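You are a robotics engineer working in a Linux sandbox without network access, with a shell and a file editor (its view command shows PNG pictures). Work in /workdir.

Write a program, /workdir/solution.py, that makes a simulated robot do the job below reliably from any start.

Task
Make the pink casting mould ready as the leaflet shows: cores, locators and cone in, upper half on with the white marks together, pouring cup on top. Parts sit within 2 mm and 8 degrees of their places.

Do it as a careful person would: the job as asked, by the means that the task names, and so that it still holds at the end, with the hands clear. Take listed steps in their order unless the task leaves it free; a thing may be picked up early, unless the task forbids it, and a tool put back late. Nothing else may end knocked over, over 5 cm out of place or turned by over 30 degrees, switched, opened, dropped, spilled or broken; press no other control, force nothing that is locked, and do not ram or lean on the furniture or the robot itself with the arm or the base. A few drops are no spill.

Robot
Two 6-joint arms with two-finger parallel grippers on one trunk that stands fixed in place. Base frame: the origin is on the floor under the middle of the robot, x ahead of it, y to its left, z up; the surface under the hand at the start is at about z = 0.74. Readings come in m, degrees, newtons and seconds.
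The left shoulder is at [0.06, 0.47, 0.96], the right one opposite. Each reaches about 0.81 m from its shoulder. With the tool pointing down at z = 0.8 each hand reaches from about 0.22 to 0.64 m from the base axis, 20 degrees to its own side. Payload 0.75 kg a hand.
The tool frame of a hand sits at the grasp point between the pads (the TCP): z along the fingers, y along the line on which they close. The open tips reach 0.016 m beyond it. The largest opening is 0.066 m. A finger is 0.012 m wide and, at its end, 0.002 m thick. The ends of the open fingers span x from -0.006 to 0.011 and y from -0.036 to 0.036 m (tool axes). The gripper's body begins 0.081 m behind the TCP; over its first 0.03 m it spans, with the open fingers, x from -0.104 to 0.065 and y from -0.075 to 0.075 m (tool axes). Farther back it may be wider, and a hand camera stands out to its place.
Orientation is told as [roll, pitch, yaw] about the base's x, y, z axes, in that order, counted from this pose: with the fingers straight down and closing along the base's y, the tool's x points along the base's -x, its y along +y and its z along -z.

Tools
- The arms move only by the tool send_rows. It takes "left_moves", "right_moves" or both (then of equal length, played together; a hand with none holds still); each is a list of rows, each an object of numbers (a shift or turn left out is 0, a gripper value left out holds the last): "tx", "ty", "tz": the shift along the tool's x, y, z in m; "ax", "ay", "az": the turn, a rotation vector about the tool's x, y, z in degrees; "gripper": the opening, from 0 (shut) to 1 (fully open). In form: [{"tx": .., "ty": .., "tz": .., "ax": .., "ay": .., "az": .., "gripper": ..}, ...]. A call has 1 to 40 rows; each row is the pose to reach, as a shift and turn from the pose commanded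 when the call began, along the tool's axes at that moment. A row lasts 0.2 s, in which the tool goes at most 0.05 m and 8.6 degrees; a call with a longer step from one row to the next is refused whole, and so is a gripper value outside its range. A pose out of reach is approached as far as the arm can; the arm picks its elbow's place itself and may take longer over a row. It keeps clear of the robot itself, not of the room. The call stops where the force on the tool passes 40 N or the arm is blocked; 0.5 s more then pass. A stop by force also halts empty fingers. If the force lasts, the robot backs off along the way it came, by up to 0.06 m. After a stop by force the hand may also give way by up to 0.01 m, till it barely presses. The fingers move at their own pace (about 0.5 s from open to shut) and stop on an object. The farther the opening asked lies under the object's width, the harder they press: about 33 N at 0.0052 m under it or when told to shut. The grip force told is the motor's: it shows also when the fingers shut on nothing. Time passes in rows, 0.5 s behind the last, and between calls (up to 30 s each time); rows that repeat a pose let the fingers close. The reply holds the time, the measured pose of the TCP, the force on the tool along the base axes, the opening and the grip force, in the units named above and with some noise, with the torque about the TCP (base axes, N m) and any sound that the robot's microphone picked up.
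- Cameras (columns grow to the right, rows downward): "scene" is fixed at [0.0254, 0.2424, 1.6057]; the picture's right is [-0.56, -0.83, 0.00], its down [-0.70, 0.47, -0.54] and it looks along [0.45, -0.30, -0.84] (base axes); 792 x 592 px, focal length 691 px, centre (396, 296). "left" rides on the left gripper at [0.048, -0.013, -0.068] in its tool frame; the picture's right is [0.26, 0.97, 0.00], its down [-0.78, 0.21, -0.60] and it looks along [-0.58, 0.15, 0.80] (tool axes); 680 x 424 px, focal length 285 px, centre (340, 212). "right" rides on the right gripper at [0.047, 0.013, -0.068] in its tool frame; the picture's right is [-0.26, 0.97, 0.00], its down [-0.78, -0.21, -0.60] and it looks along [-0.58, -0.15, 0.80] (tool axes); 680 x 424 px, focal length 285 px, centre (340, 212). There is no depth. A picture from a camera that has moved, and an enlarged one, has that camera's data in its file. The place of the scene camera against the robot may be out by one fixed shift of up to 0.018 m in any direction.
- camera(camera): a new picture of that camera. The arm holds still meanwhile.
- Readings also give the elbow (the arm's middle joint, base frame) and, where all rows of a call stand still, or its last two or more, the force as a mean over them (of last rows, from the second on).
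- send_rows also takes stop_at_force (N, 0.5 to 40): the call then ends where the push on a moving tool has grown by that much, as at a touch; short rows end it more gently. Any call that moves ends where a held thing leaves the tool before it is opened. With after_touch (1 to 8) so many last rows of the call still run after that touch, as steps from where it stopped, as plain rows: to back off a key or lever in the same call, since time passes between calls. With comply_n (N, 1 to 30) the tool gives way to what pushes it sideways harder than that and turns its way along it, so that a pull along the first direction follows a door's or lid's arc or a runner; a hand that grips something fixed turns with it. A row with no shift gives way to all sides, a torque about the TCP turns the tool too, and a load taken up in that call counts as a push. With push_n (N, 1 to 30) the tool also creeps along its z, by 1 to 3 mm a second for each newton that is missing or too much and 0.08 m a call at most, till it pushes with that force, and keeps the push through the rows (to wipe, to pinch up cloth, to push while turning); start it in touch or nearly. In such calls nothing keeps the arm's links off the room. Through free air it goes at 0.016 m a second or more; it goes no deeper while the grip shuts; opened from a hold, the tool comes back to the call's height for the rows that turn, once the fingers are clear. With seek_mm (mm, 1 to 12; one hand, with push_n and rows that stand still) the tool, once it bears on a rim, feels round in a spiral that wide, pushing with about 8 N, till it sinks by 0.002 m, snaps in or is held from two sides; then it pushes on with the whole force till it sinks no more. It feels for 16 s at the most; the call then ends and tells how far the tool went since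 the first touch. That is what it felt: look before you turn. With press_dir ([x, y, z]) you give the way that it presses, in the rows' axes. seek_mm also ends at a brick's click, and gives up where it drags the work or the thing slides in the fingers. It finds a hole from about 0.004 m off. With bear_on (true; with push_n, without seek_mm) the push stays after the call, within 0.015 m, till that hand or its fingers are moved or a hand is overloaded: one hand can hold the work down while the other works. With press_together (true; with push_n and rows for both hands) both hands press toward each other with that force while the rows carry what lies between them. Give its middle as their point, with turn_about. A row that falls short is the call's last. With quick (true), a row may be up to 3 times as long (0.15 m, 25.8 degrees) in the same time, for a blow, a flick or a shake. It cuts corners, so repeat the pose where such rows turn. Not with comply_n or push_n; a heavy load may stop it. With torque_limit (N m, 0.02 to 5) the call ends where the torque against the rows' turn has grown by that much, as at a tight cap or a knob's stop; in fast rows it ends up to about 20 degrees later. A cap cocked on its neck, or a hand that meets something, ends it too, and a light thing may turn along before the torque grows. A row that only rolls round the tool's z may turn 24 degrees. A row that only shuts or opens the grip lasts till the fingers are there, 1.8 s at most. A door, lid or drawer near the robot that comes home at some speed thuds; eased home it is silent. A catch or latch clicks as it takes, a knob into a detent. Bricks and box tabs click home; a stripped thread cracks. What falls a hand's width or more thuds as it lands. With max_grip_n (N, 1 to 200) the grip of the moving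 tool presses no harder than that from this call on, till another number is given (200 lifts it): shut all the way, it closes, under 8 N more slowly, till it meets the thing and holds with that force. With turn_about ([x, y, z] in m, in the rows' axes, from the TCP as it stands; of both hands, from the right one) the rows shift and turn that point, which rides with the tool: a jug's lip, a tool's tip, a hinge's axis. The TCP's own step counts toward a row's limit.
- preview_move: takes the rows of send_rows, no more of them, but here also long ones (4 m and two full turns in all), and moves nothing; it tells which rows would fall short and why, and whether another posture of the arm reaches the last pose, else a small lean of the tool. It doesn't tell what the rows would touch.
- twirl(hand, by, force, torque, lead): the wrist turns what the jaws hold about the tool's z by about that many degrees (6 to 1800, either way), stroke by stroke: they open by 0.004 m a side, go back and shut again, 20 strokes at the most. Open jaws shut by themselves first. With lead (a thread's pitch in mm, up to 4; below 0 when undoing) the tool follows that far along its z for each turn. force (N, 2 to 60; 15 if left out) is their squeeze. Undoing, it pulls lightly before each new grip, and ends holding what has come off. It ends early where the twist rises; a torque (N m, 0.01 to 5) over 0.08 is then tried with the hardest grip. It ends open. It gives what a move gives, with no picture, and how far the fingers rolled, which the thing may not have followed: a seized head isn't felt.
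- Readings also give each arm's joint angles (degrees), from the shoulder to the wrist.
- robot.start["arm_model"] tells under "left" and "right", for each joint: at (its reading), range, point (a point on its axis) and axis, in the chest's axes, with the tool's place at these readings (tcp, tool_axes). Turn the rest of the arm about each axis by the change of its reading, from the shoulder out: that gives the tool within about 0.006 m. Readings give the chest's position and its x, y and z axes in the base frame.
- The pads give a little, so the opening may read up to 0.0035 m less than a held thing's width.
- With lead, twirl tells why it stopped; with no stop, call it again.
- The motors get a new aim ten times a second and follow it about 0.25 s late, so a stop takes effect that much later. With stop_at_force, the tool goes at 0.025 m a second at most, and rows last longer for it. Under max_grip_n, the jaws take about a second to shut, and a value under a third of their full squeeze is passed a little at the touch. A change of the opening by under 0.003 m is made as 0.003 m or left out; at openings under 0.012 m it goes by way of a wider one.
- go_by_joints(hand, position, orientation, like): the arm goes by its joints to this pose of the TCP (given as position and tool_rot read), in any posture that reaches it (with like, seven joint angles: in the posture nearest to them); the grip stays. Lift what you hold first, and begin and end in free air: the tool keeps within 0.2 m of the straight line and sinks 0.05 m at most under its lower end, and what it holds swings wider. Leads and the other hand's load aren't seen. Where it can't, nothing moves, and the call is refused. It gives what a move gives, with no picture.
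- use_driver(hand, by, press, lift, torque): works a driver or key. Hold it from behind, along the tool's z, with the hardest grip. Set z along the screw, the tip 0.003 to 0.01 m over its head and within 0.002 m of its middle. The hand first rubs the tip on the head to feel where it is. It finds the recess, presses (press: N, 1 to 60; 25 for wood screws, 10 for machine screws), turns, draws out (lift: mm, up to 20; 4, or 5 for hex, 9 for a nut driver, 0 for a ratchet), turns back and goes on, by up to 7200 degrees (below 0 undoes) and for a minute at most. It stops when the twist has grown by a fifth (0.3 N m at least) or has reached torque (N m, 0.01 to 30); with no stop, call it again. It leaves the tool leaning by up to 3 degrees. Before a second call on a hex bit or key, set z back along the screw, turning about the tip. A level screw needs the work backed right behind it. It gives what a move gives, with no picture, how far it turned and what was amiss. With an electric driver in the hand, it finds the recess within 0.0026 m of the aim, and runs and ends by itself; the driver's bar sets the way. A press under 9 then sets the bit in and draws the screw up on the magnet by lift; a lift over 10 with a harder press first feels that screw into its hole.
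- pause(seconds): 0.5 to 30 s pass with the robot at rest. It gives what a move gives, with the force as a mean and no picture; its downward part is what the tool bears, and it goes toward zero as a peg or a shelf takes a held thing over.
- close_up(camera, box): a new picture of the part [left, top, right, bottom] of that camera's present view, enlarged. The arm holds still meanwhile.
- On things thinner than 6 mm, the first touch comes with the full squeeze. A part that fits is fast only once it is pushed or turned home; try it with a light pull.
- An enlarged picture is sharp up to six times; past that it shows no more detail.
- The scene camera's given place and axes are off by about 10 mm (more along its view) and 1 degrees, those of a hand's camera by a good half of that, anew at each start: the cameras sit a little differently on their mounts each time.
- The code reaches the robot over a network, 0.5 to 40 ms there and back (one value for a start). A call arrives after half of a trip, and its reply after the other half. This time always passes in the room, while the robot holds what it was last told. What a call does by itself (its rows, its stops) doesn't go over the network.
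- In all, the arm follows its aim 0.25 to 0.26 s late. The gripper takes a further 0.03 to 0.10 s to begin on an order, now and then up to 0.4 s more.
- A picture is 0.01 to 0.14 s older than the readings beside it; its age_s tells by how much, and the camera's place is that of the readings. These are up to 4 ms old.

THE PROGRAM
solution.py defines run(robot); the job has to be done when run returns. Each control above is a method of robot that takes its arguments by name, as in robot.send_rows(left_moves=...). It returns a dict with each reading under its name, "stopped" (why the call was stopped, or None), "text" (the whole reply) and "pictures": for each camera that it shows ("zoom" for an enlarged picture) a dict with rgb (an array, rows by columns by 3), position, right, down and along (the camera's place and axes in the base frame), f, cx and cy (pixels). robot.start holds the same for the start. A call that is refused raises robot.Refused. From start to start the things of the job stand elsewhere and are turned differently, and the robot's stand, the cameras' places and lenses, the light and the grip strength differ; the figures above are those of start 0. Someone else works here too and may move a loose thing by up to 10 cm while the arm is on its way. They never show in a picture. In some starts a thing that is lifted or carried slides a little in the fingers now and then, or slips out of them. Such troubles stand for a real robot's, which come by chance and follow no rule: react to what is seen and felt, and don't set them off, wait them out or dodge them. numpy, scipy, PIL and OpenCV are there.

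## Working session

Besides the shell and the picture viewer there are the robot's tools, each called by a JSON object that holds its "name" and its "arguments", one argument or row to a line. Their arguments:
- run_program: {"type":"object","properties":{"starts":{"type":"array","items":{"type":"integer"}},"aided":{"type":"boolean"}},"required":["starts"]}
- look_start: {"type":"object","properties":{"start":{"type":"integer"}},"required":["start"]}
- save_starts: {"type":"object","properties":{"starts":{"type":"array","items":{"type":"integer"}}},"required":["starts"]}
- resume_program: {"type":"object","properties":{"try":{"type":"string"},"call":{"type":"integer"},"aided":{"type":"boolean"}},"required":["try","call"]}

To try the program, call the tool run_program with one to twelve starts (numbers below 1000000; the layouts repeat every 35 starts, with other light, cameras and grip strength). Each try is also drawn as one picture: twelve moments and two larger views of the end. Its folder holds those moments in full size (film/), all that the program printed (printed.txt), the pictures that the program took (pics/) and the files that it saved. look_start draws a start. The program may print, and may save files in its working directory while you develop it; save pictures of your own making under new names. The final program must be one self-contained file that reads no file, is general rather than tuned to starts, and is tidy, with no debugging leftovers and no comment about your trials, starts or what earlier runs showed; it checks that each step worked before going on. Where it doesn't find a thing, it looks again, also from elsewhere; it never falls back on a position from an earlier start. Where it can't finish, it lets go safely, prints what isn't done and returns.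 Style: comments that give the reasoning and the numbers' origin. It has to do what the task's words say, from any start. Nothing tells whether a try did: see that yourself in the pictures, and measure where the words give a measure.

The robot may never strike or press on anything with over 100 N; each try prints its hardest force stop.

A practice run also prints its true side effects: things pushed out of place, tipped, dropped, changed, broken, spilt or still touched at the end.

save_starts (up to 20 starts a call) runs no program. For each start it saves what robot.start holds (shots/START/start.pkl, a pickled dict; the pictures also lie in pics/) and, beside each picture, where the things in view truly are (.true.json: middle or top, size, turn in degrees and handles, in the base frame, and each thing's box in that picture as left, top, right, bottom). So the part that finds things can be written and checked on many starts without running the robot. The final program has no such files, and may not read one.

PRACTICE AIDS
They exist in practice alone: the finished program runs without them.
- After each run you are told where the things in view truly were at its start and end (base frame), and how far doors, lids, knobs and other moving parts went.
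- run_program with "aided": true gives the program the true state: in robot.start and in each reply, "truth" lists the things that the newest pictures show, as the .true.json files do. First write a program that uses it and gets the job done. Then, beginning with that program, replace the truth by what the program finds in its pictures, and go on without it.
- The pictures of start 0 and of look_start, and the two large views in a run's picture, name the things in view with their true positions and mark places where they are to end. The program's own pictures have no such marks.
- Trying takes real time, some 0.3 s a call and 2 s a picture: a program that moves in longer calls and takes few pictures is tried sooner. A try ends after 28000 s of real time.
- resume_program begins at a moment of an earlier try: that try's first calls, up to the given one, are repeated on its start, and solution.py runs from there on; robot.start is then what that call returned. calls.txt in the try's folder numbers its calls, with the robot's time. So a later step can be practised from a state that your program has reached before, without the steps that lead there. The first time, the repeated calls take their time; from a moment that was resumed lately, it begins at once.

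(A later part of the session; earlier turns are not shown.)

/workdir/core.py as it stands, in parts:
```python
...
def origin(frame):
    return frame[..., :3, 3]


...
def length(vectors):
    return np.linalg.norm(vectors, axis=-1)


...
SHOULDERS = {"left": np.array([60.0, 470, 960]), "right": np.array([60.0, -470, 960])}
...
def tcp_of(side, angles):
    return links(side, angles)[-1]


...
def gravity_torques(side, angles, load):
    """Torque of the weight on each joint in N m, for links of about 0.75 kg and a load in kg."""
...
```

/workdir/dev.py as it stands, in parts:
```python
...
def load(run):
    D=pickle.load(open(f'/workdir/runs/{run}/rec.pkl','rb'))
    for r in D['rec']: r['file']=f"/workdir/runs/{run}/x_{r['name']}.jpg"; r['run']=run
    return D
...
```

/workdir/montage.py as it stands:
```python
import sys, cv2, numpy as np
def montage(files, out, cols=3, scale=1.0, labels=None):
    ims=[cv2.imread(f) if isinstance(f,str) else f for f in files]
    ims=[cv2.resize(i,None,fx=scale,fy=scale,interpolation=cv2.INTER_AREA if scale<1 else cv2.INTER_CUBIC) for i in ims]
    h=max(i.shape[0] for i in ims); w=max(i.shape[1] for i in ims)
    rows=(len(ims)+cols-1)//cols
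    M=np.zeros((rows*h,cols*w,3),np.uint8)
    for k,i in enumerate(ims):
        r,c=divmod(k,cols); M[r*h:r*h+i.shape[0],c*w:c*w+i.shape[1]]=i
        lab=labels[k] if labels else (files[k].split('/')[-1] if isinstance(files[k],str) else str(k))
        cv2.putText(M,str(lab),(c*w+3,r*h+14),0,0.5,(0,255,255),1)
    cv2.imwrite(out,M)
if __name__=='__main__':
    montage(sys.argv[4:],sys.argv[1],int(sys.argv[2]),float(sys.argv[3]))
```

```bash
cd /workdir && cat src/c_vision.py
```

```text
# ---------------------------------------------------------------------------
# Pictures
# ---------------------------------------------------------------------------

def blurred(image, sigma):
    return cv2.GaussianBlur(image, (0, 0), sigma)


def sample(image, pixels, outside=0):
    pixels = np.asarray(pixels, np.float32)
    table = pixels.reshape(len(pixels), -1, 2)
    values = cv2.remap(image, table, None, cv2.INTER_LINEAR, borderValue=[outside] * 4)
    return values.reshape(pixels.shape[:-1] + image.shape[2:])


def correlation(a, b):
    return ((a - a.mean()) * (b - b.mean())).mean() / (a.std() * b.std() + 1e-9) if len(a) else 0.0


class View:
    """A picture and where it was taken from; the camera's axes are right, down and along."""

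    def __init__(self, picture, place):
        self.rgb = picture["rgb"]
        self.focal = picture["f"]
        self.middle = np.array([picture["cx"], picture["cy"]]) - 0.5
        self.place = place
        self.free = np.ones(self.rgb.shape[:2], np.uint8)
        self.edge_maps = {}

    @property
    def eye(self):
        return origin(self.place)

    def pixels(self, points):
        seen = (points - self.eye) @ self.place[:3, :3]
        return seen[..., :2] / np.maximum(seen[..., 2:], 1) * self.focal + self.middle

    def rays(self, pixels):
        slopes = (np.asarray(pixels) - self.middle) / self.focal
        return unit(np.concatenate([slopes, 1 + 0 * slopes[..., :1]], -1) @ self.place[:3, :3].T)

    def on_plane(self, pixels, height):
        rays = self.rays(pixels)
        return self.eye + rays * (height - self.eye[Z]) / np.minimum(rays[..., Z:], -1e-3)

    def scale(self, point):
        """Pixels to the millimetre at that point."""
        return self.focal / np.maximum((point - self.eye) @ self.place[:3, Z], 1)

    def cover(self, corners, margin=0):
        """Mask of the pixels that the hull of these points covers."""
        mask = np.zeros_like(self.free)
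        hull = cv2.convexHull(np.clip(self.pixels(corners), -2e4, 2e4).round().astype(np.int32))
        cv2.fillConvexPoly(mask, hull, 1)
        if margin >= 1:
            cv2.polylines(mask, [hull], True, 1, 2 * int(margin))
        return mask

    def hide(self, corners, margin):
        self.free = self.free & 1 - self.cover(corners, margin)

    def from_within(self, frame):
        """The same view with its place given in that frame."""
        view = copy.copy(self)
        view.place = inverse(frame) @ self.place
        return view

    def shows(self, points):
        return sample(self.free, self.pixels(points)) > 0

    def normals(self, points, spans):
        """Normals and lengths of small pieces of edge in the picture."""
        along = self.pixels(points + spans / 2) - self.pixels(points - spans / 2)
        return unit(np.stack([along[:, 1], -along[:, 0]], -1)), length(along)

    def slopes(self, points, normals, pivot):
        """How far each point goes along its normal for a nudge about the pivot, in pixels."""
        seen = (points - self.eye) @ self.place[:3, :3]
        inward = -(normals * seen[:, :2]).sum(1) / seen[:, 2]
        pull = (np.c_[normals, inward] * self.focal / seen[:, 2:]) @ self.place[:3, :3].T
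        return np.c_[pull, np.radians(np.cross(points - pivot, pull))]

    def edges(self, width):
        """Edge direction as a double-angle vector, of about the same size for faint and strong
        edges, since polished steel mirrors the wood and hardly stands out from it."""
        if 0 not in self.edge_maps:
            shades = np.log(blurred(self.rgb.astype(np.float32), 1.1) + 20)
            down, right = np.gradient(shades, axis=(0, 1))
            xx, yy, xy = (right * right).sum(2), (down * down).sum(2), (right * down).sum(2)
            around = blurred(xx + yy, 2.5) + 0.012**2
            self.edge_maps[0] = np.dstack([xx - yy, 2 * xy]) / around[..., None] / 2
        if width not in self.edge_maps:
            self.edge_maps[width] = blurred(self.edge_maps[0], width) * np.hypot(1, width / 1.2)
        return self.edge_maps[width]


# ---------------------------------------------------------------------------
# Fitting a solid to the edges in pictures
# ---------------------------------------------------------------------------

TRIALS = np.random.default_rng(0).normal(size=(400, 6))


def edge_tables(solid, frame, views, pivot, reach):
    """For the outline's points: the edge strength along their normals, how a nudge moves
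    them along that table, and their weights. `reach` is the search's width in mm."""
    tables, slopes, weights = [], [], []
    for view in views:
        points, spans = solid.outline(carry(inverse(frame), view.eye[None])[0])
        points, spans = carry(frame, points), spans @ frame[:3, :3].T
        shown = view.shows(points) if len(points) else []
        if np.sum(shown) < 5:
            continue
        points, spans = points[shown], spans[shown]
        normals, sizes = view.normals(points, spans)
        scale = view.scale(pivot)
        pitch = max(reach * scale / 20, 0.3)
        line = view.pixels(points)[:, None] + np.arange(-20, 21)[:, None] * pitch * normals[:, None]
        width = 0 if pitch < 0.8 else 2 ** int(np.log2(pitch * 1.5))
        doubled = np.c_[normals[:, 0]**2 - normals[:, 1]**2, 2 * normals[:, 0] * normals[:, 1]]
        tables.append((sample(view.edges(width), line) * doubled[:, None]).sum(-1).clip(-0.2, 1))
        slopes.append(view.slopes(points, normals, pivot) / pitch)
        weights.append(sizes / scale)
    if not tables:
        return None
    return np.concatenate(tables), np.concatenate(slopes), np.concatenate(weights)


def fit_solid(solid, frame, views, freedom, rounds=5, shrink=0.5, caution=0.005):
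    """Move the frame till the outline lies on edges; gives the frame and the share that does.

    Each row of `freedom` is a nudge, about the solid's middle, by which the frame may be off.
    Many nudges are tried at once, and the search then narrows around the best of them. Using up
    a row costs `caution` of the score, so the frame stays put in ways that the views don't show.
    """
    middle = shift_to(solid.corners.mean(0))
    pose, spread, score = frame @ middle, np.asarray(freedom, float), 0.0
    size = length(solid.corners - origin(middle)).max()
    in_rows, gone = np.linalg.pinv(spread), np.zeros(6)
    for _ in range(rounds):
        reach = 2.5 * length(np.sqrt((spread**2).sum(0)) * np.repeat([0.7, size / 100], 3))
        found = edge_tables(solid, pose @ inverse(middle), views, origin(pose), reach)
        if found is None:
            return frame, 0.0
        tables, slopes, weights = found
        starts = np.arange(len(tables)) * 41
        best, width = np.zeros(6), spread
        for _ in range(3):
            steps = np.vstack([best, best + TRIALS[:, :len(width)] @ width])
            places = (steps @ slopes.T + 20.5).clip(0, 40).astype(int) + starts
            scores = tables.ravel()[places] @ weights / weights.sum()
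            order = np.argsort(caution * length((gone + steps) @ in_rows)**2 - scores)
            best, score = steps[order[0]], scores[order[0]]
            rivals = steps[order[:12]] - best
            _, sizes, axes = np.linalg.svd(np.vstack([rivals, width]) / 4, False)
            width = (sizes[:, None] * axes)[:len(spread)]
        pose, spread, gone = nudged(pose, best), spread * shrink, gone + best
    return pose @ inverse(middle), score


# ---------------------------------------------------------------------------
# The lower half. Its frame lies in the middle of its top, with x towards the
# white mark. Its engraving gives the camera's place to about 0.1 mm.
# ---------------------------------------------------------------------------

WHITE_MARK = np.array([[77, -8, 0], [77, 8, 0], [89.5, 0, 0.0]])
RIM, RECESS, RAY = range(3)


def engraving():
    """Dark discs (middle, radius) and grooves (start, end, width, kind) in the top."""
    discs, grooves, middle = [(np.zeros(3), 20.0)], [], np.zeros(3)
    for holes, radius in ((ROUND_HOLES, 11.1), (DROP_HOLES, 9.6), (LOCATOR_HOLES, 7.3)):
        discs += [(out * level(bearing), radius) for out, bearing in holes]
    for out, bearing in ROUND_HOLES + DROP_HOLES:
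        grooves.append((middle, out * level(bearing), 3.7, RECESS))
    for out, bearing in DROP_HOLES:
        for angle in np.linspace(-140, 140, 19):
            start, reach = out * level(bearing), 19.5 + 4 * np.cos(np.radians(angle))
            grooves.append((start, start + reach * level(bearing + angle), 2.0, RAY))
    return discs, grooves


def engraved_depth(points):
    """How far inside the engraving these points lie; below zero outside it."""
    discs, grooves = engraving()
    depths = [radius - length(points - middle) for middle, radius in discs]
    for start, end, width, _ in grooves:
        share = ((points - start) @ (end - start) / length(end - start)**2).clip(0, 1)
        depths.append(width / 2 - length(points - start - share[..., None] * (end - start)))
    return np.max(depths, 0)


def engraving_edges():
    """Points on the edges, their normals towards the brighter side, and their kinds."""
    discs, grooves = engraving()
    circle = level(np.arange(0, 360, 3.0))
    edges = [(MOULD_RADIUS * way, -way, RIM) for way in circle]
    for middle, radius in discs:
        circle = level(np.linspace(0, 360, int(2.4 * radius), endpoint=False))
        edges += [(middle + radius * way, way, RECESS) for way in circle if radius != 9.6]
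    for start, end, width, kind in grooves:
        way = unit(end - start)
        for out in (13, length(end - start) - 1.5) if kind == RAY else np.arange(23, 44, 4.5):
            for normal in level(heading(way) + np.array([-90, 90])):
                edges.append((start + out * way + width / 2 * normal, normal, kind))
    points, normals, kinds = map(np.array, zip(*edges))
    open_side = engraved_depth(points + 0.8 * normals) < -0.3
    return points[open_side], normals[open_side], kinds[open_side]


def flat_grid(half, pitch):
    steps = np.arange(-half, half + pitch / 2, pitch)
    return np.stack([*np.meshgrid(steps, steps), np.zeros((len(steps),) * 2)], -1)


ENGRAVING_EDGES = engraving_edges()
DISC_PICTURE = (MOULD_RADIUS + 0.5 - length(flat_grid(100, 1))).clip(0, 1).astype(np.float32)
ENGRAVING_PICTURE = (engraved_depth(flat_grid(100, 1)) + 0.5).clip(0, 1).astype(np.float32)


def pinkness(rgb):
    """Above zero on the mould: more red over green than wood or brass has."""
    shades = np.log(rgb.astype(np.float32) + 6)
    red, yellow = shades[..., 0] - shades[..., 1], shades[..., 1] - shades[..., 2]
    return np.minimum(red - 0.3, red - yellow - 0.08)


def from_above(view, frame, half, pitch):
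    """The frame's x-y plane as seen from above, and where the picture shows it."""
    pixels = view.pixels(carry(frame, flat_grid(half, pitch)))
    return sample(blurred(view.rgb, 0.7), pixels), sample(view.free, pixels) > 0


def match_engraving(view, frame, span, turns):
    """The best place and turn of the engraving near the frame, to a millimetre or two."""
    image, shown = from_above(view, frame, 100 + span, 1)
    pink = (pinkness(image) > 0) & (image[..., 0] > 25) & shown
    red = image[..., 0].astype(np.float32) * pink
    bright = cv2.dilate(cv2.blur(red, (3, 3)), np.ones((31, 31), np.uint8))
    dark = ((bright - red) / (bright + 1) / 0.4).clip(0, 1) * pink
    other = ~pink & shown & (image[..., 0] > 90)
    outline = cv2.matchTemplate((1.0 * pink - other).astype(np.float32), DISC_PICTURE - 0.5,
                                cv2.TM_CCORR)
    pattern = blurred((dark - 0.25 * pink).astype(np.float32), 1.5)
    matches = []
    for turn in turns:
        template = cv2.warpAffine(ENGRAVING_PICTURE - 0.25 * DISC_PICTURE,
                                  cv2.getRotationMatrix2D((100, 100), -float(turn), 1), (201, 201))
        scores = cv2.matchTemplate(pattern, template, cv2.TM_CCORR) + outline / 6
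        _, score, _, (column, row) = cv2.minMaxLoc(scores)
        matches.append((score, column - span, row - span, turn))
    _, x, y, turn = max(matches)
    return frame @ shift(x, y) @ about(Z, float(turn))


def track_engraving(view, frame, reaches=(5, 4, 3, 1.5, 0.8, 0.6)):
    """The lower half's frame and its covariance from the edges near a guess, or None."""
    image = blurred(view.rgb, 0.6).astype(np.float32)
    shade, pink = image[..., 0] - 0.5 * image[..., 1], pinkness(image)
    along = np.linspace(-1, 1, 25)
    for reach in reaches:
        # The rays stand 3 mm apart, so they join in only once the guess is close.
        marks, outward, kinds = ENGRAVING_EDGES
        used = ((kinds != RAY) | (reach < 1)) & view.shows(carry(frame, marks))
        if used.sum() < 40:
            return None
        marks, outward, kinds = marks[used], outward[used] @ frame[:3, :3].T, kinds[used]
        points = carry(frame, marks)
        pixels = view.pixels(points)
        normals, _ = view.normals(points, np.cross(frame[:3, Z], outward))
        scales = ((view.pixels(points + 0.1 * outward) - pixels) * normals).sum(1) * 10
        normals, scales = normals * np.sign(scales)[:, None], abs(scales)
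        half = np.maximum(scales * reach, 1.5)
        line = pixels[:, None] + (half[:, None] * along)[..., None] * normals[:, None]
        ahead = 0.75 * normals[:, None]
        high, low = sample(shade, line + ahead), sample(shade, line - ahead)
        on_pink = ((sample(pink, line + 2 * ahead) > 0) & (sample(view.free, line) > 0)
                   & ((sample(pink, line - 2 * ahead) > 0) | (kinds == RIM)[:, None]))
        rise = high - low
        rows, peak = np.arange(len(rise)), (rise * on_pink * (1 - 0.3 * along**2)).argmax(1)
        peak = peak.clip(1, 23)
        before, top, after = (rise[rows, peak + step] for step in (-1, 0, 1))
        between = (0.5 * (before - after) / np.minimum(before - 2 * top + after, -1e-6)).clip(-1, 1)
        found = (on_pink[rows, peak] & (top >= np.maximum(before, after))
                 & (top > 0.04 * (high + low + 10)[rows, peak]) & ((kinds != RAY) | (scales > 0.9)))
        if found.sum() < 30:
            return None
        targets = (pixels + (half * (along[peak] + between / 12))[:, None] * normals)[found]
        for _ in range(4):
            points = carry(frame, marks[found])
            misses = ((view.pixels(points) - targets) * normals[found]).sum(1)
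            slopes = view.slopes(points, normals[found], origin(frame))
            weighted = slopes.T / (1 + (misses / (0.2 * half[found]))**2)
            certainty = weighted @ slopes + np.diag([1e-3] * 3 + [1e-2] * 3)
            frame = nudged(frame, -np.linalg.solve(certainty, weighted @ misses))
    close = (abs(misses) < np.maximum(0.6, 0.25 * scales[found])).sum()
    if close < max(40, 0.25 * (used.sum() - ((kinds == RAY) & (scales <= 0.9)).sum())):
        return None
    return frame, np.linalg.inv(certainty)


def mark_evidence(view, frame):
    """How well the white mark and the locator holes, which break the symmetry, fit the frame."""
    spots = [out * level(bearing) for out, bearing in LOCATOR_HOLES] + [WHITE_MARK.mean(0)]
    points = carry(frame, np.array(spots))
    beside = carry(frame, np.array([carry(about(Z, 11.0), spot[None])[0] for spot in spots]))
    green = blurred(view.rgb[..., 1], 1).astype(np.float32) + 6
    ratio = np.log(sample(green, view.pixels(points), 1) / sample(green, view.pixels(beside), 1))
    return ((ratio * [-1, -1, -1, 1] / 0.4).clip(-1, 1) - 0.5) @ (view.shows(points) * 1.0)


def pink_discs(view):
    """Middles of the two places in the picture that look most like a mould half."""
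    table = shift(450, -50, MOULD_TOP)
    image, shown = from_above(view, table, 500, 4)
    pink = (pinkness(image) > 0) & (image[..., 0] > 25) & shown
    disc = cv2.resize(DISC_PICTURE, (51, 51), interpolation=cv2.INTER_AREA)
    votes = cv2.filter2D((pink - 0.7 * (shown & ~pink)).astype(np.float32), -1, disc / disc.sum())
    middles = []
    for _ in range(2):
        _, share, _, (column, row) = cv2.minMaxLoc(votes)
        if share > 0.25:
            middles.append(origin(table) + [4 * column - 500, 4 * row - 500, 0])
        cv2.circle(votes, (column, row), 35, 0, -1)
    return middles


def find_lower_half(view):
    """The lower half's frame and covariance, wherever in the picture it is, or None."""
    for middle in pink_discs(view):
        found = track_engraving(view, match_engraving(view, shift_to(middle), 30, range(0, 90, 5)))
        if found:
            quarters = [found[0] @ about(Z, 90.0 * quarter) for quarter in range(4)]
            evidence = [mark_evidence(view, frame) for frame in quarters]
            if np.diff(sorted(evidence))[-1] > 0.6:
                return track_engraving(view, quarters[np.argmax(evidence)], (1.5, 0.8, 0.6))
    return None
```

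View /workdir/v/m1.png

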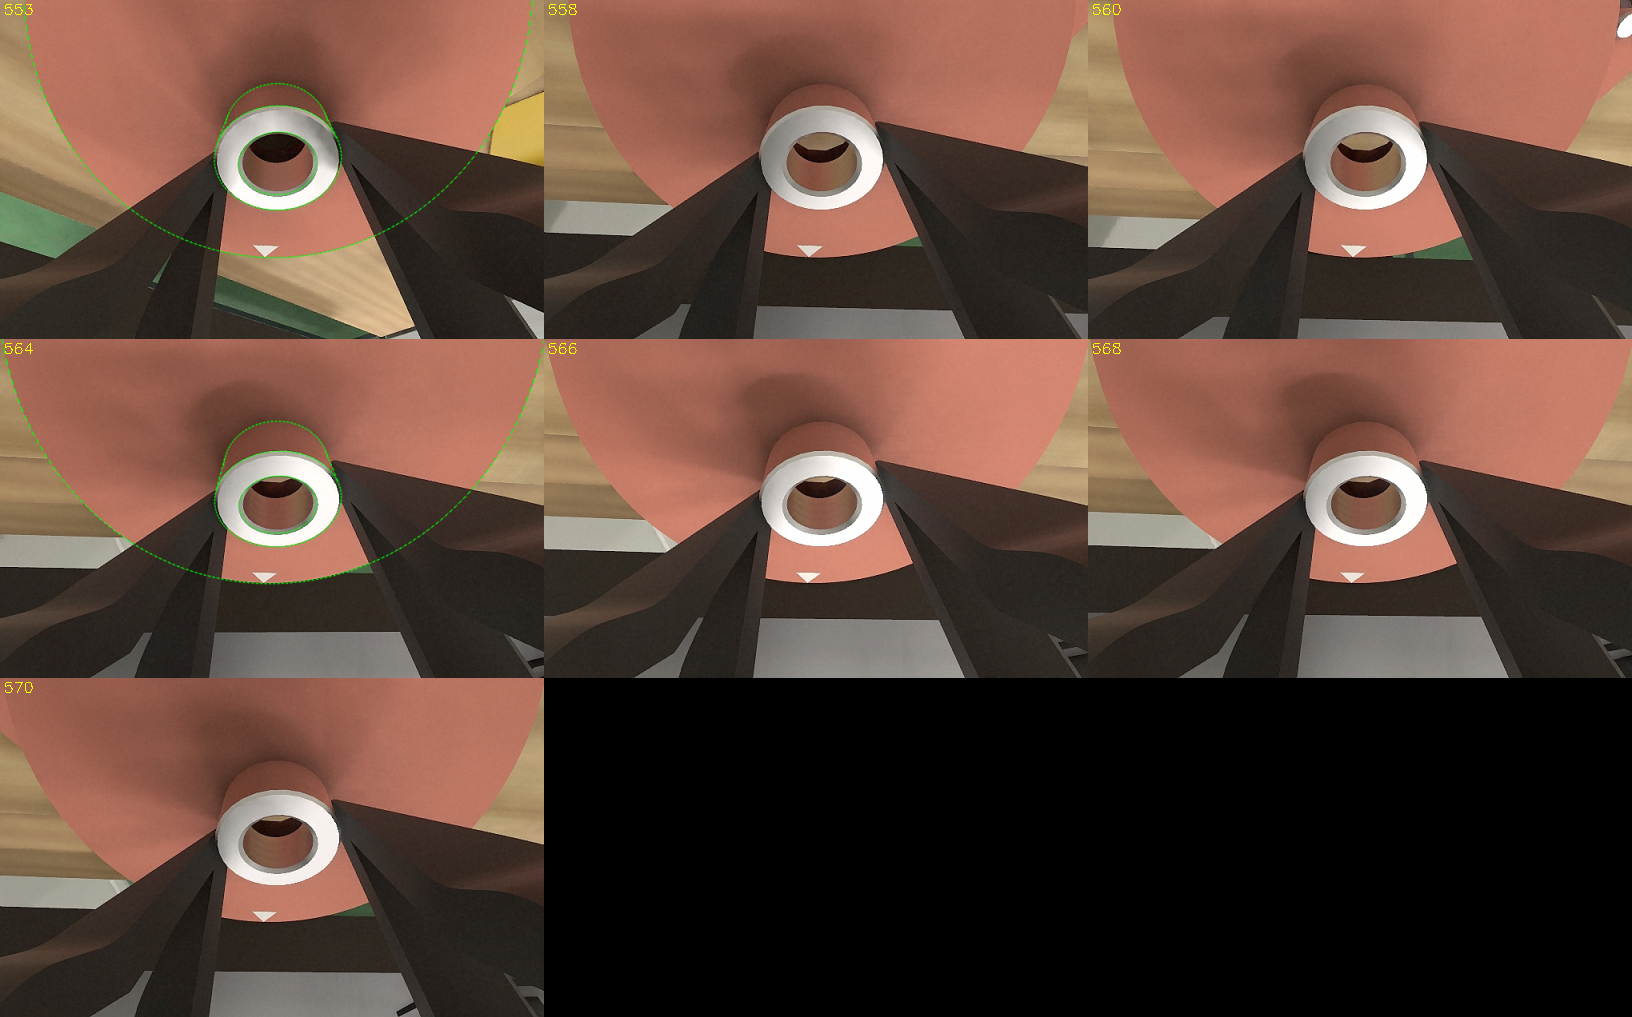

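View /workdir/v/m2.png

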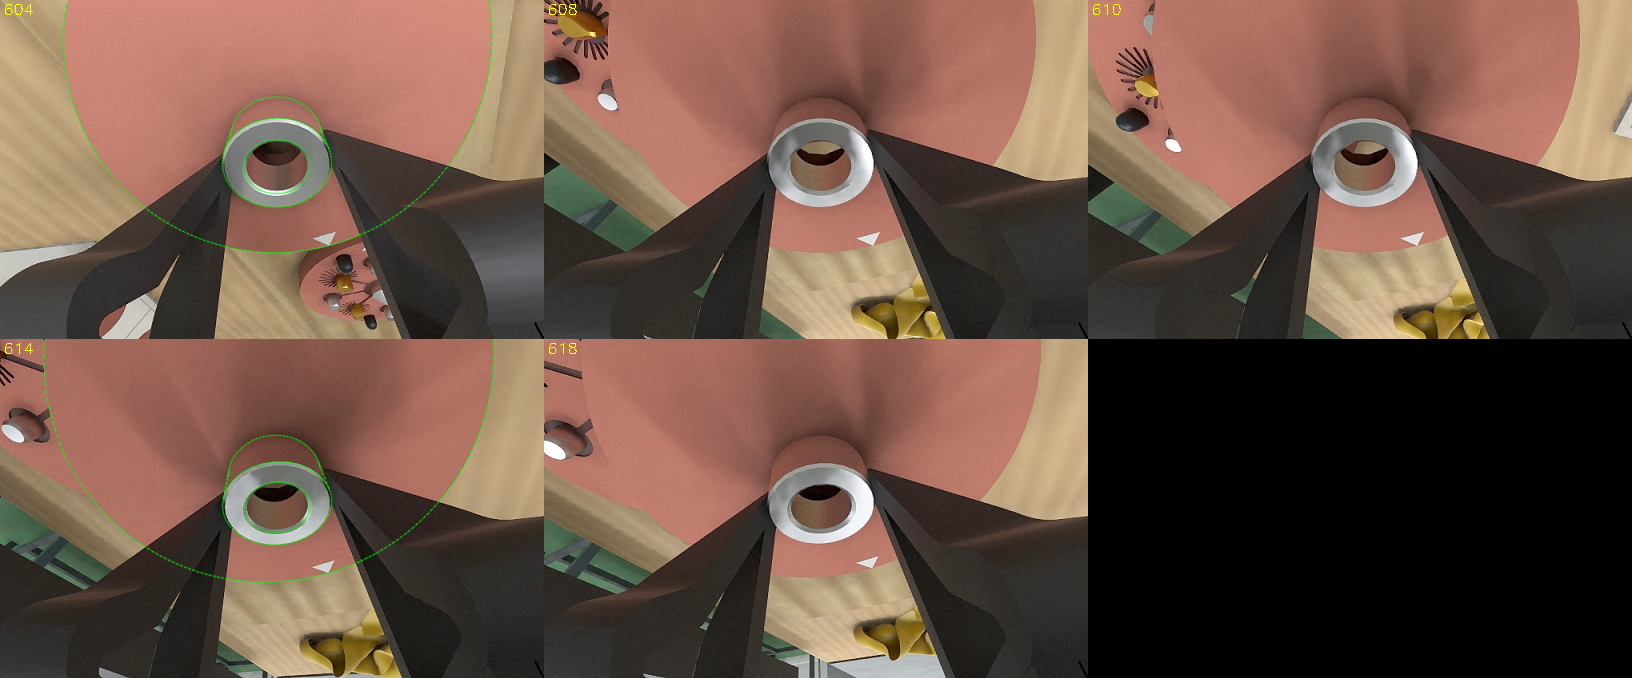

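```bash
cd /workdir && cat > /tmp/a.py <<'E'
from dev import *
for run in ['013_start2','013_start18','013_start3','013_start5','013_start8','013_start12','013_start23','013_start31']:
    D=load(run); print(run)
    for m in D['moves']:
        if m['load']:
            t=gravity_torques(m['side'],m['got'],m['load']); tc=origin(tcp_of(m['side'],m['got']))
            print(m['n'],m['side'][0],'tcp',tc.round(),'reach %.0f'%length((tc-SHOULDERS[m['side']])[:2]),'tq %.2f %.2f'%(t[1],t[2]),'aim-got',(m['aim']-m['got'])[1:3],'goal-got',(m['goal']-m['got'])[1:3],'way',m['way'][1:3],'F',m['force'])
E
PYTHONPATH=. python /tmp/a.py; grep -h -A5 "load offsets" runs/013_start{3,5,8,12,23,31}/log.txt | cut -c1-220 | grep -A3 "load off"
```

```text
 576   load offsets [0. 0. 0. 0. 0. 0. 0. 0. 0. 0. 0. 0. 0. 0. 0. 0. 0. 0. 0. 0. 0. 0. 0. 0. 0. 0. 0. 0.] [[ 0.2  0.   1.5  0.  -0. ]
 [-4.1 -1.6  2.6  1.3  5.9]
 [-0.9 -0.7  2.   0.6  4.9]
 [ 0.1 -7.1  1.   0.   0.8]
--
 606   load offsets [-0.1 -0.8  0.   0.1  0.  -0.   0.   0.  -0.   0.   0.  -0.   0.  -0.  -0.3  1.3 -0.4  0.   0.2 -0.3  0.2 -0.2  0.1 -0.6 -0.2 -0.1  0.  -0.4] [[ 0.2  0.   1.4  0.   0.2]
 [-2.5 -1.8  2.6  1.3 -2. ]
 [-0.2 -1.   2.4  0.4 -1.2]
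 [ 0.1 -7.1  0.9 -0.   0.2]
--
 551   load offsets [ 0.  -0.2  0.  -0.   0.  -0.   0.   0.  -0.  -0.   0.  -0.   0.  -0.  -0.   0.5 -0.3  0.1  0.5 -0.1 -0.4  0.5  0.  -0.2  0.1 -0.1  0.  -0.1] [[ 0.   0.   1.3  0.  -0.4]
 [-2.2 -1.9  3.1  1.1 -1.4]
 [-0.2 -0.6  1.1  0.4  0.6]
 [ 0.2 -7.1  1.   0.1 -0.6]
--
 679   load offsets [0. 0. 0. 0. 0. 0. 0. 0. 0. 0. 0. 0. 0. 0. 0. 0. 0. 0. 0. 0. 0. 0. 0. 0. 0. 0. 0. 0.] [[ 0.2  0.   1.3  0.   0.3]
 [-2.3 -1.8  2.2  1.2 -0.3]
 [ 0.5 -1.5  2.4  0.4  0.4]
 [ 0.3 -7.   1.5  0.   0.6]
--
 778   load offsets [ 0.  -0.   0.  -0.   0.  -0.  -0.   0.  -0.  -0.   0.   0.  -0.   0.  -0.   0.2 -0.1  0.  -1.1  0.1 -1.5  1.3 -0.1 -0.1 -0.  -0.   0.   0.1] [[ 0.4  0.   1.4  0.  -0. ]
 [-1.4 -1.9  2.8  1.2 -2.5]
 [-0.4 -1.2  2.4  0.5  2.3]
 [ 0.3 -7.   1.5  0.   1.8]
--
 668   load offsets [ 0.2  1.1 -0.  -0.1 -0.   0.  -0.  -0.   0.  -0.  -0.   0.   0.   0.  -0.2 -0.9 -2.1  0.2  0.3 -0.1 -0.6  1.7  0.1  0.4 -0.4 -0.4 -0.2  4.3] [[ 0.3  0.   1.2  0.   0.4]
 [-1.7 -2.   2.1  1.4 -1.9]
 [ 0.5 -1.4  1.2  0.6 -0.5]
 [ 0.1 -7.   0.9 -0.  -0.9]
--
 540   load offsets [-0.1 -0.2  0.   0.   0.  -0.   0.  -0.  -0.   0.   0.  -0.  -0.  -0.  -0.   0.2 -0.1  0.  -0.1  0.4 -0.3 -0.4 -0.1  0.   0.   0.   0.   0. ] [[ 0.2  0.   1.8  0.  -0.4]
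 [-2.4 -1.8  3.1  1.2 -2.2]
 [-0.7 -1.1  1.3  0.5  0.3]
 [ 0.2 -7.1  1.  -0.  -0.3]
--
 616   load offsets [ 0.1 -2.9  0.   0.4  0.  -0.   0.   0.   0.  -0.  -0.  -0.  -0.  -0.  -0.7  3.4  2.4 -0.2 -0.2  0.4  0.5  0.2 -1.   0.   0.7  0.1  0.3 -1.3] [[-0.1  0.   1.2  0.   0.6]
 [-1.3 -2.   1.8  1.3 -1. ]
 [-0.3 -1.   0.7  0.8 -0.9]
 [-0.2 -7.1  0.4  0.  -0. ]Traceback (most recent call last):
  File "/tmp/a.py", line 1, in <module>
    from dev import *
  File "/workdir/dev.py", line 1, in <module>
    from core import *
  File "/workdir/core.py", line 3, in <module>
    import cv2
ModuleNotFoundError: No module named 'cv2'
```

```bash
cd /workdir && echo $PYTHONPATH; printf '#!/bin/bash\ncd /workdir; PYTHONPATH=/workdir:$PYTHONPATH exec python "$@"\n' > py; chmod +x py; ./py /tmp/a.py
```

```text
013_start2
552 r tcp [ 407. -302.  825.] reach 386 tq 7.42 3.60 aim-got [-2.95 -1.09] goal-got [-0.14 -0.24] way [-1. -1.] F [-0.3, -0.2, -8.5]
557 r tcp [337. -18. 857.] reach 530 tq 10.35 4.55 aim-got [-1.1  -0.66] goal-got [-0.61  0.31] way [ 1. -1.] F [-4.7, -5.8, -5.7]
559 r tcp [361.   1. 858.] reach 559 tq 10.97 4.67 aim-got [-1.01 -1.05] goal-got [-0.32 -0.11] way [ 1. -1.] F [-4.8, -8.9, -6.3]
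562 r tcp [334. -47. 865.] reach 505 tq 9.89 4.44 aim-got [-3.28 -0.34] goal-got [0.37 0.58] way [-1. -1.] F [-0.4, -0.1, -8.7]
565 r tcp [ 323. -107.  860.] reach 448 tq 8.81 4.12 aim-got [-3.36 -0.17] goal-got [-0.12 -0.24] way [-1.  1.] F [5.1, 5.7, -7.3]
567 r tcp [318. -78. 859.] reach 469 tq 9.25 4.22 aim-got [-0.59 -1.31] goal-got [-0.08 -0.4 ] way [ 1. -1.] F [-4.0, -5.7, -6.1]
569 r tcp [ 362. -154.  861.] reach 437 tq 8.60 4.07 aim-got [-3.4   0.04] goal-got [-0.15  0.04] way [-1.  1.] F [4.7, 4.4, -6.4]
571 r tcp [ 385. -258.  820.] reach 388 tq 7.65 3.52 aim-got [-0.55 -0.17] goal-got [-0.15 -0.25] way [1. 1.] F [0.4, 0.1, -4.4]
572 r tcp [ 387. -259.  799.] reach 389 tq 7.76 3.36 aim-got [-0.67  0.05] goal-got [-0.28  0.13] way [1. 1.] F [1.4, 0.1, -4.2]
573 r tcp [ 388. -258.  797.] reach 390 tq 7.77 3.35 aim-got [-0.41  0.08] goal-got [0.17 0.06] way [1. 1.] F [2.4, 0.2, 4.1]
574 r tcp [ 388. -258.  797.] reach 390 tq 7.77 3.35 aim-got [-1.83 -0.41] goal-got [ 0.02 -0.01] way [0. 0.] F [-1.0, -0.2, -5.9]
013_start18
603 r tcp [ 426. -287.  825.] reach 409 tq 7.91 3.73 aim-got [-3.17 -0.86] goal-got [-0.38  0.17] way [-1. -1.] F [0.5, -0.4, -8.7]
607 r tcp [ 464. -123.  856.] reach 533 tq 10.42 4.56 aim-got [-0.76 -1.28] goal-got [-0.38 -0.34] way [ 1. -1.] F [-3.0, -2.7, -5.1]
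609 r tcp [481. -95. 857.] reach 564 tq 11.08 4.70 aim-got [-0.94 -0.98] goal-got [-0.43  0.03] way [ 1. -1.] F [-6.3, -6.2, -6.5]
612 r tcp [ 484. -135.  842.] reach 540 tq 10.79 4.50 aim-got [-6.05  0.58] goal-got [-2.19  1.55] way [-1. -1.] F [6.7, 5.0, -10.5]
615 r tcp [ 466. -128.  829.] reach 531 tq 10.67 4.40 aim-got [-7.55  0.14] goal-got [-3.39 -0.18] way [-1.  1.] F [14.3, 10.0, -8.1]
617 r tcp [ 466. -128.  832.] reach 530 tq 10.67 4.40 aim-got [-7.35 -0.42] goal-got [-3.34  0.2 ] way [-1. -1.] F [-4.7, -6.1, -5.8]
619 r tcp [ 486. -114.  817.] reach 555 tq 11.30 4.47 aim-got [-5.5  -0.26] goal-got [-4.92  0.65] way [ 1. -1.] F [-7.7, -14.3, 13.0]
622 r tcp [ 475. -100.  840.] reach 556 tq 11.31 4.51 aim-got [-5.49 -0.77] goal-got [-1.37  0.13] way [-1. -1.] F [6.7, 7.6, -10.4]
625 r tcp [475. -98. 828.] reach 557 tq 11.19 4.52 aim-got [-7.28 -0.5 ] goal-got [-2.94 -0.5 ] way [-1.  1.] F [15.7, 14.4, -2.6]
627 r tcp [475. -98. 829.] reach 557 tq 11.20 4.53 aim-got [-7.19 -1.16] goal-got [-2.93 -0.27] way [-1. -1.] F [-5.6, -5.7, -5.4]
629 r tcp [ 460. -125.  825.] reach 529 tq 10.60 4.36 aim-got [-7.74  0.23] goal-got [-3.78  0.25] way [-1.  1.] F [8.1, 9.3, 3.2]
631 r tcp [ 460. -125.  828.] reach 529 tq 10.58 4.37 aim-got [-7.35 -0.95] goal-got [-3.39 -0.06] way [-1. -1.] F [9.1, 8.7, -11.7]
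633 r tcp [ 412. -151.  858.] reach 475 tq 9.26 4.24 aim-got [-3.77  0.02] goal-got [-0.24  0.04] way [-1.  1.] F [4.5, 4.0, -7.1]
635 r tcp [ 434. -245.  817.] reach 437 tq 8.49 3.80 aim-got [-0.5  -0.34] goal-got [-0.07 -0.33] way [1. 1.] F [0.5, 0.1, -3.7]
636 r tcp [ 436. -245.  797.] reach 438 tq 8.59 3.65 aim-got [-0.67 -0.16] goal-got [-0.25  0.08] way [1. 1.] F [-1.1, 0.3, -2.3]
637 r tcp [ 436. -245.  794.] reach 438 tq 8.60 3.63 aim-got [-0.57 -0.04] goal-got [0.02 0.13] way [1. 1.] F [-2.5, -2.0, 2.6]
638 r tcp [ 436. -245.  794.] reach 438 tq 8.60 3.63 aim-got [-2.06 -0.49] goal-got [-0.03  0.03] way [0. 0.] F [-0.3, -0.6, -6.2]
013_start3
571 r tcp [ 381. -197.  825.] reach 421 tq 8.09 3.77 aim-got [-3.28 -0.71] goal-got [-0.33  0.15] way [-1. -1.] F [0.3, 0.3, -9.8]
575 r tcp [ 407. -163.  906.] reach 463 tq 8.45 4.58 aim-got [-1.63 -0.28] goal-got [1.55 0.66] way [-1. -1.] F [0.0, 0.2, -2.9]
589 r tcp [ 402. -161.  821.] reach 461 tq 9.39 3.93 aim-got [-4.   -0.71] goal-got [-0.71  0.24] way [-1. -1.] F [0.0, 0.2, -8.2]
593 r tcp [ 427. -106.  858.] reach 517 tq 9.56 4.60 aim-got [-3.65 -0.38] goal-got [-0.05 -0.44] way [-1.  1.] F [3.1, 2.7, -7.8]
595 r tcp [404.  22. 845.] reach 600 tq 11.40 4.94 aim-got [-0.98 -1.26] goal-got [-0.51 -0.32] way [ 1. -1.] F [-5.8, -8.3, -5.8]
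596 r tcp [406.  23. 830.] reach 602 tq 11.42 4.92 aim-got [-1.07 -0.58] goal-got [-0.22 -0.38] way [1. 1.] F [2.0, 2.7, -5.0]
598 r tcp [407.  23. 833.] reach 602 tq 11.43 4.93 aim-got [-4.69 -1.21] goal-got [-0.24  0.07] way [-1. -1.] F [0.5, 0.8, -8.9]
599 r tcp [406.  24. 834.] reach 603 tq 11.43 4.94 aim-got [-2.62 -0.9 ] goal-got [ 0.16 -0.13] way [ 0. -0.] F [-3.4, -4.6, -6.9]
600 r tcp [407.  24. 834.] reach 604 tq 11.43 4.94 aim-got [-2.74 -0.69] goal-got [-0.01  0.06] way [0. 0.] F [1.0, 1.4, -6.3]
601 r tcp [406.  25. 834.] reach 603 tq 11.43 4.94 aim-got [-2.76 -0.61] goal-got [-0.06  0.13] way [0. 0.] F [0.0, -0.5, -6.1]
602 r tcp [407.  24. 834.] reach 603 tq 11.43 4.94 aim-got [-2.66 -0.68] goal-got [0.01 0.03] way [ 0. -0.] F [1.3, 1.7, -6.5]
603 r tcp [406.  23. 816.] reach 603 tq 11.46 4.89 aim-got [-0.86  0.11] goal-got [-0.09  0.34] way [1. 1.] F [-1.1, -2.0, 2.3]
605 r tcp [406.  23. 817.] reach 602 tq 11.46 4.89 aim-got [-2.51 -0.5 ] goal-got [0.04 0.15] way [0. 0.] F [-2.0, -3.9, -6.9]
013_start5
534 r tcp [ 332. -261.  823.] reach 343 tq 6.49 3.36 aim-got [-2.64 -0.71] goal-got [-0.22 -0.45] way [-1. -1.] F [0.0, -0.2, -9.1]
538 r tcp [ 428. -152.  857.] reach 486 tq 9.33 4.36 aim-got [-1.12 -0.52] goal-got [-0.58  0.11] way [ 1. -1.] F [-4.0, -3.9, -6.0]
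540 r tcp [407. -24. 847.] reach 565 tq 11.03 4.70 aim-got [-1.61  0.02] goal-got [-0.92  0.68] way [ 1. -1.] F [-5.0, -6.1, -6.0]
541 r tcp [407. -21. 839.] reach 567 tq 11.03 4.70 aim-got [-4.32  0.9 ] goal-got [0.04 0.7 ] way [-1.  1.] F [6.7, 7.4, -5.4]
543 r tcp [406. -23. 833.] reach 565 tq 10.99 4.67 aim-got [-1.08 -0.2 ] goal-got [ 0.14 -0.81] way [1. 1.] F [0.7, 0.7, -4.3]
544 r tcp [406. -23. 832.] reach 565 tq 10.99 4.67 aim-got [-2.62 -0.35] goal-got [ 0.02 -0.14] way [ 0. -0.] F [-0.8, -1.3, -5.6]
545 r tcp [406. -23. 832.] reach 565 tq 10.99 4.67 aim-got [-2.6  -0.21] goal-got [0.01 0.  ] way [ 0. -0.] F [3.3, 4.1, -5.6]
546 r tcp [406. -24. 831.] reach 565 tq 10.99 4.67 aim-got [-2.56 -0.44] goal-got [ 0.02 -0.21] way [ 0. -0.] F [4.0, 4.1, -5.2]
547 r tcp [406. -24. 829.] reach 564 tq 10.98 4.66 aim-got [-2.55 -0.65] goal-got [ 0.   -0.42] way [ 0. -0.] F [4.1, 4.1, -6.5]
548 r tcp [406. -24. 816.] reach 565 tq 11.04 4.62 aim-got [-0.76 -0.63] goal-got [ 0.17 -0.11] way [ 1. -1.] F [-2.6, -3.0, -1.5]
550 r tcp [407. -23. 818.] reach 566 tq 11.05 4.64 aim-got [-2.45  0.09] goal-got [0.   0.34] way [0. 0.] F [1.6, 3.0, -5.1]
013_start8
664 r tcp [ 407. -302.  826.] reach 385 tq 7.38 3.61 aim-got [-2.78 -1.05] goal-got [-0.21 -0.06] way [-1. -1.] F [-0.5, -0.8, -9.1]
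669 r tcp [363.   1. 858.] reach 560 tq 10.96 4.69 aim-got [-0.76 -1.61] goal-got [-0.19 -0.53] way [ 1. -1.] F [-5.3, -8.4, -6.4]
671 r tcp [ 390. -167.  859.] reach 448 tq 8.56 4.18 aim-got [-3.12 -0.61] goal-got [-0.07 -0.55] way [-1.  1.] F [4.9, 3.7, -6.8]
673 r tcp [ 323. -105.  864.] reach 450 tq 8.59 4.22 aim-got [-3.28 -0.73] goal-got [-0.19  0.68] way [-1. -1.] F [0.4, -0.2, -8.1]
675 r tcp [ 379. -302.  822.] reach 361 tq 6.85 3.44 aim-got [-2.54 -0.22] goal-got [ 0.02 -0.16] way [-1.  1.] F [2.9, 2.3, -7.7]
676 r tcp [ 380. -300.  802.] reach 362 tq 6.98 3.25 aim-got [-0.44  0.1 ] goal-got [-0.05  0.24] way [1. 1.] F [1.3, 0.2, -1.1]
677 r tcp [ 381. -301.  797.] reach 363 tq 7.01 3.21 aim-got [-0.4   0.25] goal-got [0.02 0.24] way [1. 1.] F [3.1, 1.3, -1.3]
678 r tcp [ 381. -301.  797.] reach 363 tq 7.01 3.20 aim-got [-1.55 -0.37] goal-got [-0.04  0.01] way [0. 0.] F [-1.5, 0.1, -5.6]
766 r tcp [ 382. -299.  825.] reach 365 tq 6.92 3.50 aim-got [-2.76 -1.01] goal-got [-0.29 -0.  ] way [-1. -1.] F [0.2, -0.9, -9.3]
768 r tcp [ 536. -184.  857.] reach 556 tq 10.86 4.67 aim-got [-1.36 -0.73] goal-got [-0.79  0.39] way [ 1. -1.] F [-2.0, -1.2, -5.0]
770 r tcp [408. -73. 850.] reach 528 tq 10.27 4.53 aim-got [-4.17  0.23] goal-got [-0.47  0.36] way [-1.  1.] F [5.8, 6.0, -6.0]
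771 r tcp [408. -72. 835.] reach 529 tq 10.29 4.48 aim-got [-1.22  0.39] goal-got [-0.24  0.32] way [1. 1.] F [1.9, 0.6, -5.0]
773 r tcp [409. -72. 834.] reach 529 tq 10.29 4.48 aim-got [-2.61 -0.4 ] goal-got [-0.02 -0.19] way [ 0. -0.] F [-0.8, -1.6, -6.1]
774 r tcp [409. -72. 834.] reach 529 tq 10.29 4.48 aim-got [-2.56 -0.2 ] goal-got [-0.01  0.04] way [ 0. -0.] F [2.0, 1.7, -5.3]
775 r tcp [408. -74. 817.] reach 527 tq 10.30 4.40 aim-got [-0.63 -0.06] goal-got [ 0.28 -0.22] way [1. 1.] F [0.3, -2.2, 8.6]
777 r tcp [408. -74. 817.] reach 527 tq 10.30 4.40 aim-got [-2.37 -0.32] goal-got [0.01 0.01] way [0. 0.] F [-1.7, -2.3, -6.7]
013_start12
650 r tcp [ 446. -258.  823.] reach 440 tq 8.27 3.93 aim-got [-3.52 -0.69] goal-got [-0.47  0.  ] way [-1. -1.] F [-0.1, -0.5, -9.2]
655 r tcp [ 468. -158.  858.] reach 514 tq 9.71 4.55 aim-got [-0.6  -1.27] goal-got [-0.18 -0.38] way [ 1. -1.] F [-3.5, -2.7, -5.7]
657 r tcp [444. -30. 846.] reach 584 tq 11.25 4.83 aim-got [-0.72 -1.69] goal-got [-0.26 -0.69] way [ 1. -1.] F [-5.3, -6.8, -5.0]
658 r tcp [446. -30. 831.] reach 585 tq 11.27 4.80 aim-got [-1.11 -0.57] goal-got [-0.47 -0.04] way [1. 1.] F [-3.3, -3.8, -4.3]
660 r tcp [447. -27. 835.] reach 589 tq 11.31 4.83 aim-got [-4.75 -0.99] goal-got [-0.28  0.41] way [-1. -1.] F [1.7, -0.4, -8.0]
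661 r tcp [446. -28. 833.] reach 587 tq 11.28 4.81 aim-got [-2.78 -1.21] goal-got [ 0.02 -0.5 ] way [0. 0.] F [4.9, 5.2, -6.0]
662 r tcp [446. -28. 832.] reach 587 tq 11.28 4.82 aim-got [-2.72 -0.96] goal-got [ 0.04 -0.26] way [ 0. -0.] F [4.5, 5.3, -4.9]
663 r tcp [444. -30. 828.] reach 584 tq 11.25 4.79 aim-got [-2.73 -1.3 ] goal-got [-0.   -0.61] way [0. 0.] F [-1.1, -1.1, -6.6]
664 r tcp [444. -30. 829.] reach 584 tq 11.26 4.79 aim-got [-2.69 -0.56] goal-got [0.   0.12] way [ 0. -0.] F [1.6, 2.6, -5.5]
665 r tcp [445. -28. 817.] reach 586 tq 11.30 4.77 aim-got [-0.7  -0.22] goal-got [0.06 0.04] way [1. 1.] F [-0.3, -2.4, 0.5]
667 r tcp [445. -28. 816.] reach 586 tq 11.30 4.77 aim-got [-2.53 -0.79] goal-got [ 0.05 -0.13] way [0. 0.] F [1.5, 1.0, -3.8]
013_start23
524 r tcp [ 416. -301.  825.] reach 394 tq 7.49 3.66 aim-got [-3.14 -0.63] goal-got [-0.44  0.14] way [-1. -1.] F [0.7, 1.0, -8.9]
528 r tcp [ 499. -207.  857.] reach 512 tq 9.86 4.49 aim-got [-0.78 -1.27] goal-got [-0.4  -0.35] way [ 1. -1.] F [-4.8, -1.9, -4.9]
530 r tcp [414. -59. 849.] reach 542 tq 10.53 4.60 aim-got [-1.22 -0.75] goal-got [-0.71  0.25] way [ 1. -1.] F [-4.2, -5.6, -5.6]
531 r tcp [416. -59. 835.] reach 544 tq 10.54 4.57 aim-got [-1.14 -0.16] goal-got [-0.14 -0.08] way [1. 1.] F [-1.0, 0.4, -4.0]
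533 r tcp [416. -58. 835.] reach 545 tq 10.54 4.58 aim-got [-2.62 -0.61] goal-got [-0.01 -0.09] way [ 0. -0.] F [3.4, 4.0, -6.3]
534 r tcp [414. -60. 832.] reach 541 tq 10.51 4.54 aim-got [-2.56 -1.18] goal-got [ 0.   -0.66] way [0. 0.] F [3.7, 4.3, -5.7]
535 r tcp [415. -59. 832.] reach 543 tq 10.51 4.55 aim-got [-2.45 -0.66] goal-got [ 0.07 -0.13] way [ 0. -0.] F [3.1, 3.4, -6.9]
536 r tcp [415. -59. 832.] reach 543 tq 10.51 4.55 aim-got [-2.48 -0.53] goal-got [ 0. -0.] way [ 0. -0.] F [3.0, 2.9, -5.3]
537 r tcp [415. -60. 818.] reach 543 tq 10.56 4.50 aim-got [-0.63 -0.99] goal-got [ 0.14 -0.09] way [ 1. -1.] F [-4.9, -5.2, -2.2]
539 r tcp [415. -60. 819.] reach 542 tq 10.56 4.50 aim-got [-2.36 -0.33] goal-got [-0.03  0.2 ] way [0. 0.] F [-2.0, -2.1, -7.0]
013_start31
602 r tcp [ 458. -266.  825.] reach 447 tq 8.66 3.95 aim-got [-3.43 -0.81] goal-got [-0.43  0.13] way [-1. -1.] F [0.4, 0.5, -8.7]
604 r tcp [ 290. -189.  862.] reach 363 tq 6.75 3.83 aim-got [-2.43 -0.19] goal-got [ 0.12 -0.16] way [-1.  1.] F [3.3, 3.4, -6.0]
606 r tcp [321. -24. 850.] reach 517 tq 10.08 4.46 aim-got [-0.63 -1.31] goal-got [-0.07 -0.5 ] way [ 1. -1.] F [-2.8, -6.6, -5.7]
607 r tcp [323. -21. 832.] reach 521 tq 10.15 4.42 aim-got [-1.01 -0.31] goal-got [-0.4   0.03] way [1. 1.] F [1.1, -0.6, -4.2]
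609 r tcp [322. -21. 836.] reach 520 tq 10.14 4.43 aim-got [-3.94 -0.18] goal-got [-0.08  0.11] way [-1.  1.] F [1.6, 2.5, -7.5]
610 r tcp [324. -20. 836.] reach 522 tq 10.15 4.44 aim-got [-2.38 -0.58] goal-got [0.   0.04] way [ 0. -0.] F [0.3, 0.5, -5.8]
611 r tcp [323. -19. 836.] reach 522 tq 10.15 4.44 aim-got [-2.33 -0.66] goal-got [ 0.03 -0.06] way [0. 0.] F [1.7, 2.7, -6.5]
612 r tcp [323. -21. 835.] reach 520 tq 10.13 4.43 aim-got [-2.31 -0.82] goal-got [ 0.03 -0.23] way [0. 0.] F [2.0, 2.6, -6.0]
613 r tcp [322. -23. 817.] reach 519 tq 10.17 4.34 aim-got [-0.7   0.03] goal-got [0.05 0.19] way [1. 1.] F [0.3, -3.2, 0.5]
615 r tcp [322. -23. 818.] reach 519 tq 10.18 4.34 aim-got [-2.3  -0.46] goal-got [-0.04  0.09] way [0. 0.] F [0.0, -0.2, -5.9]
```

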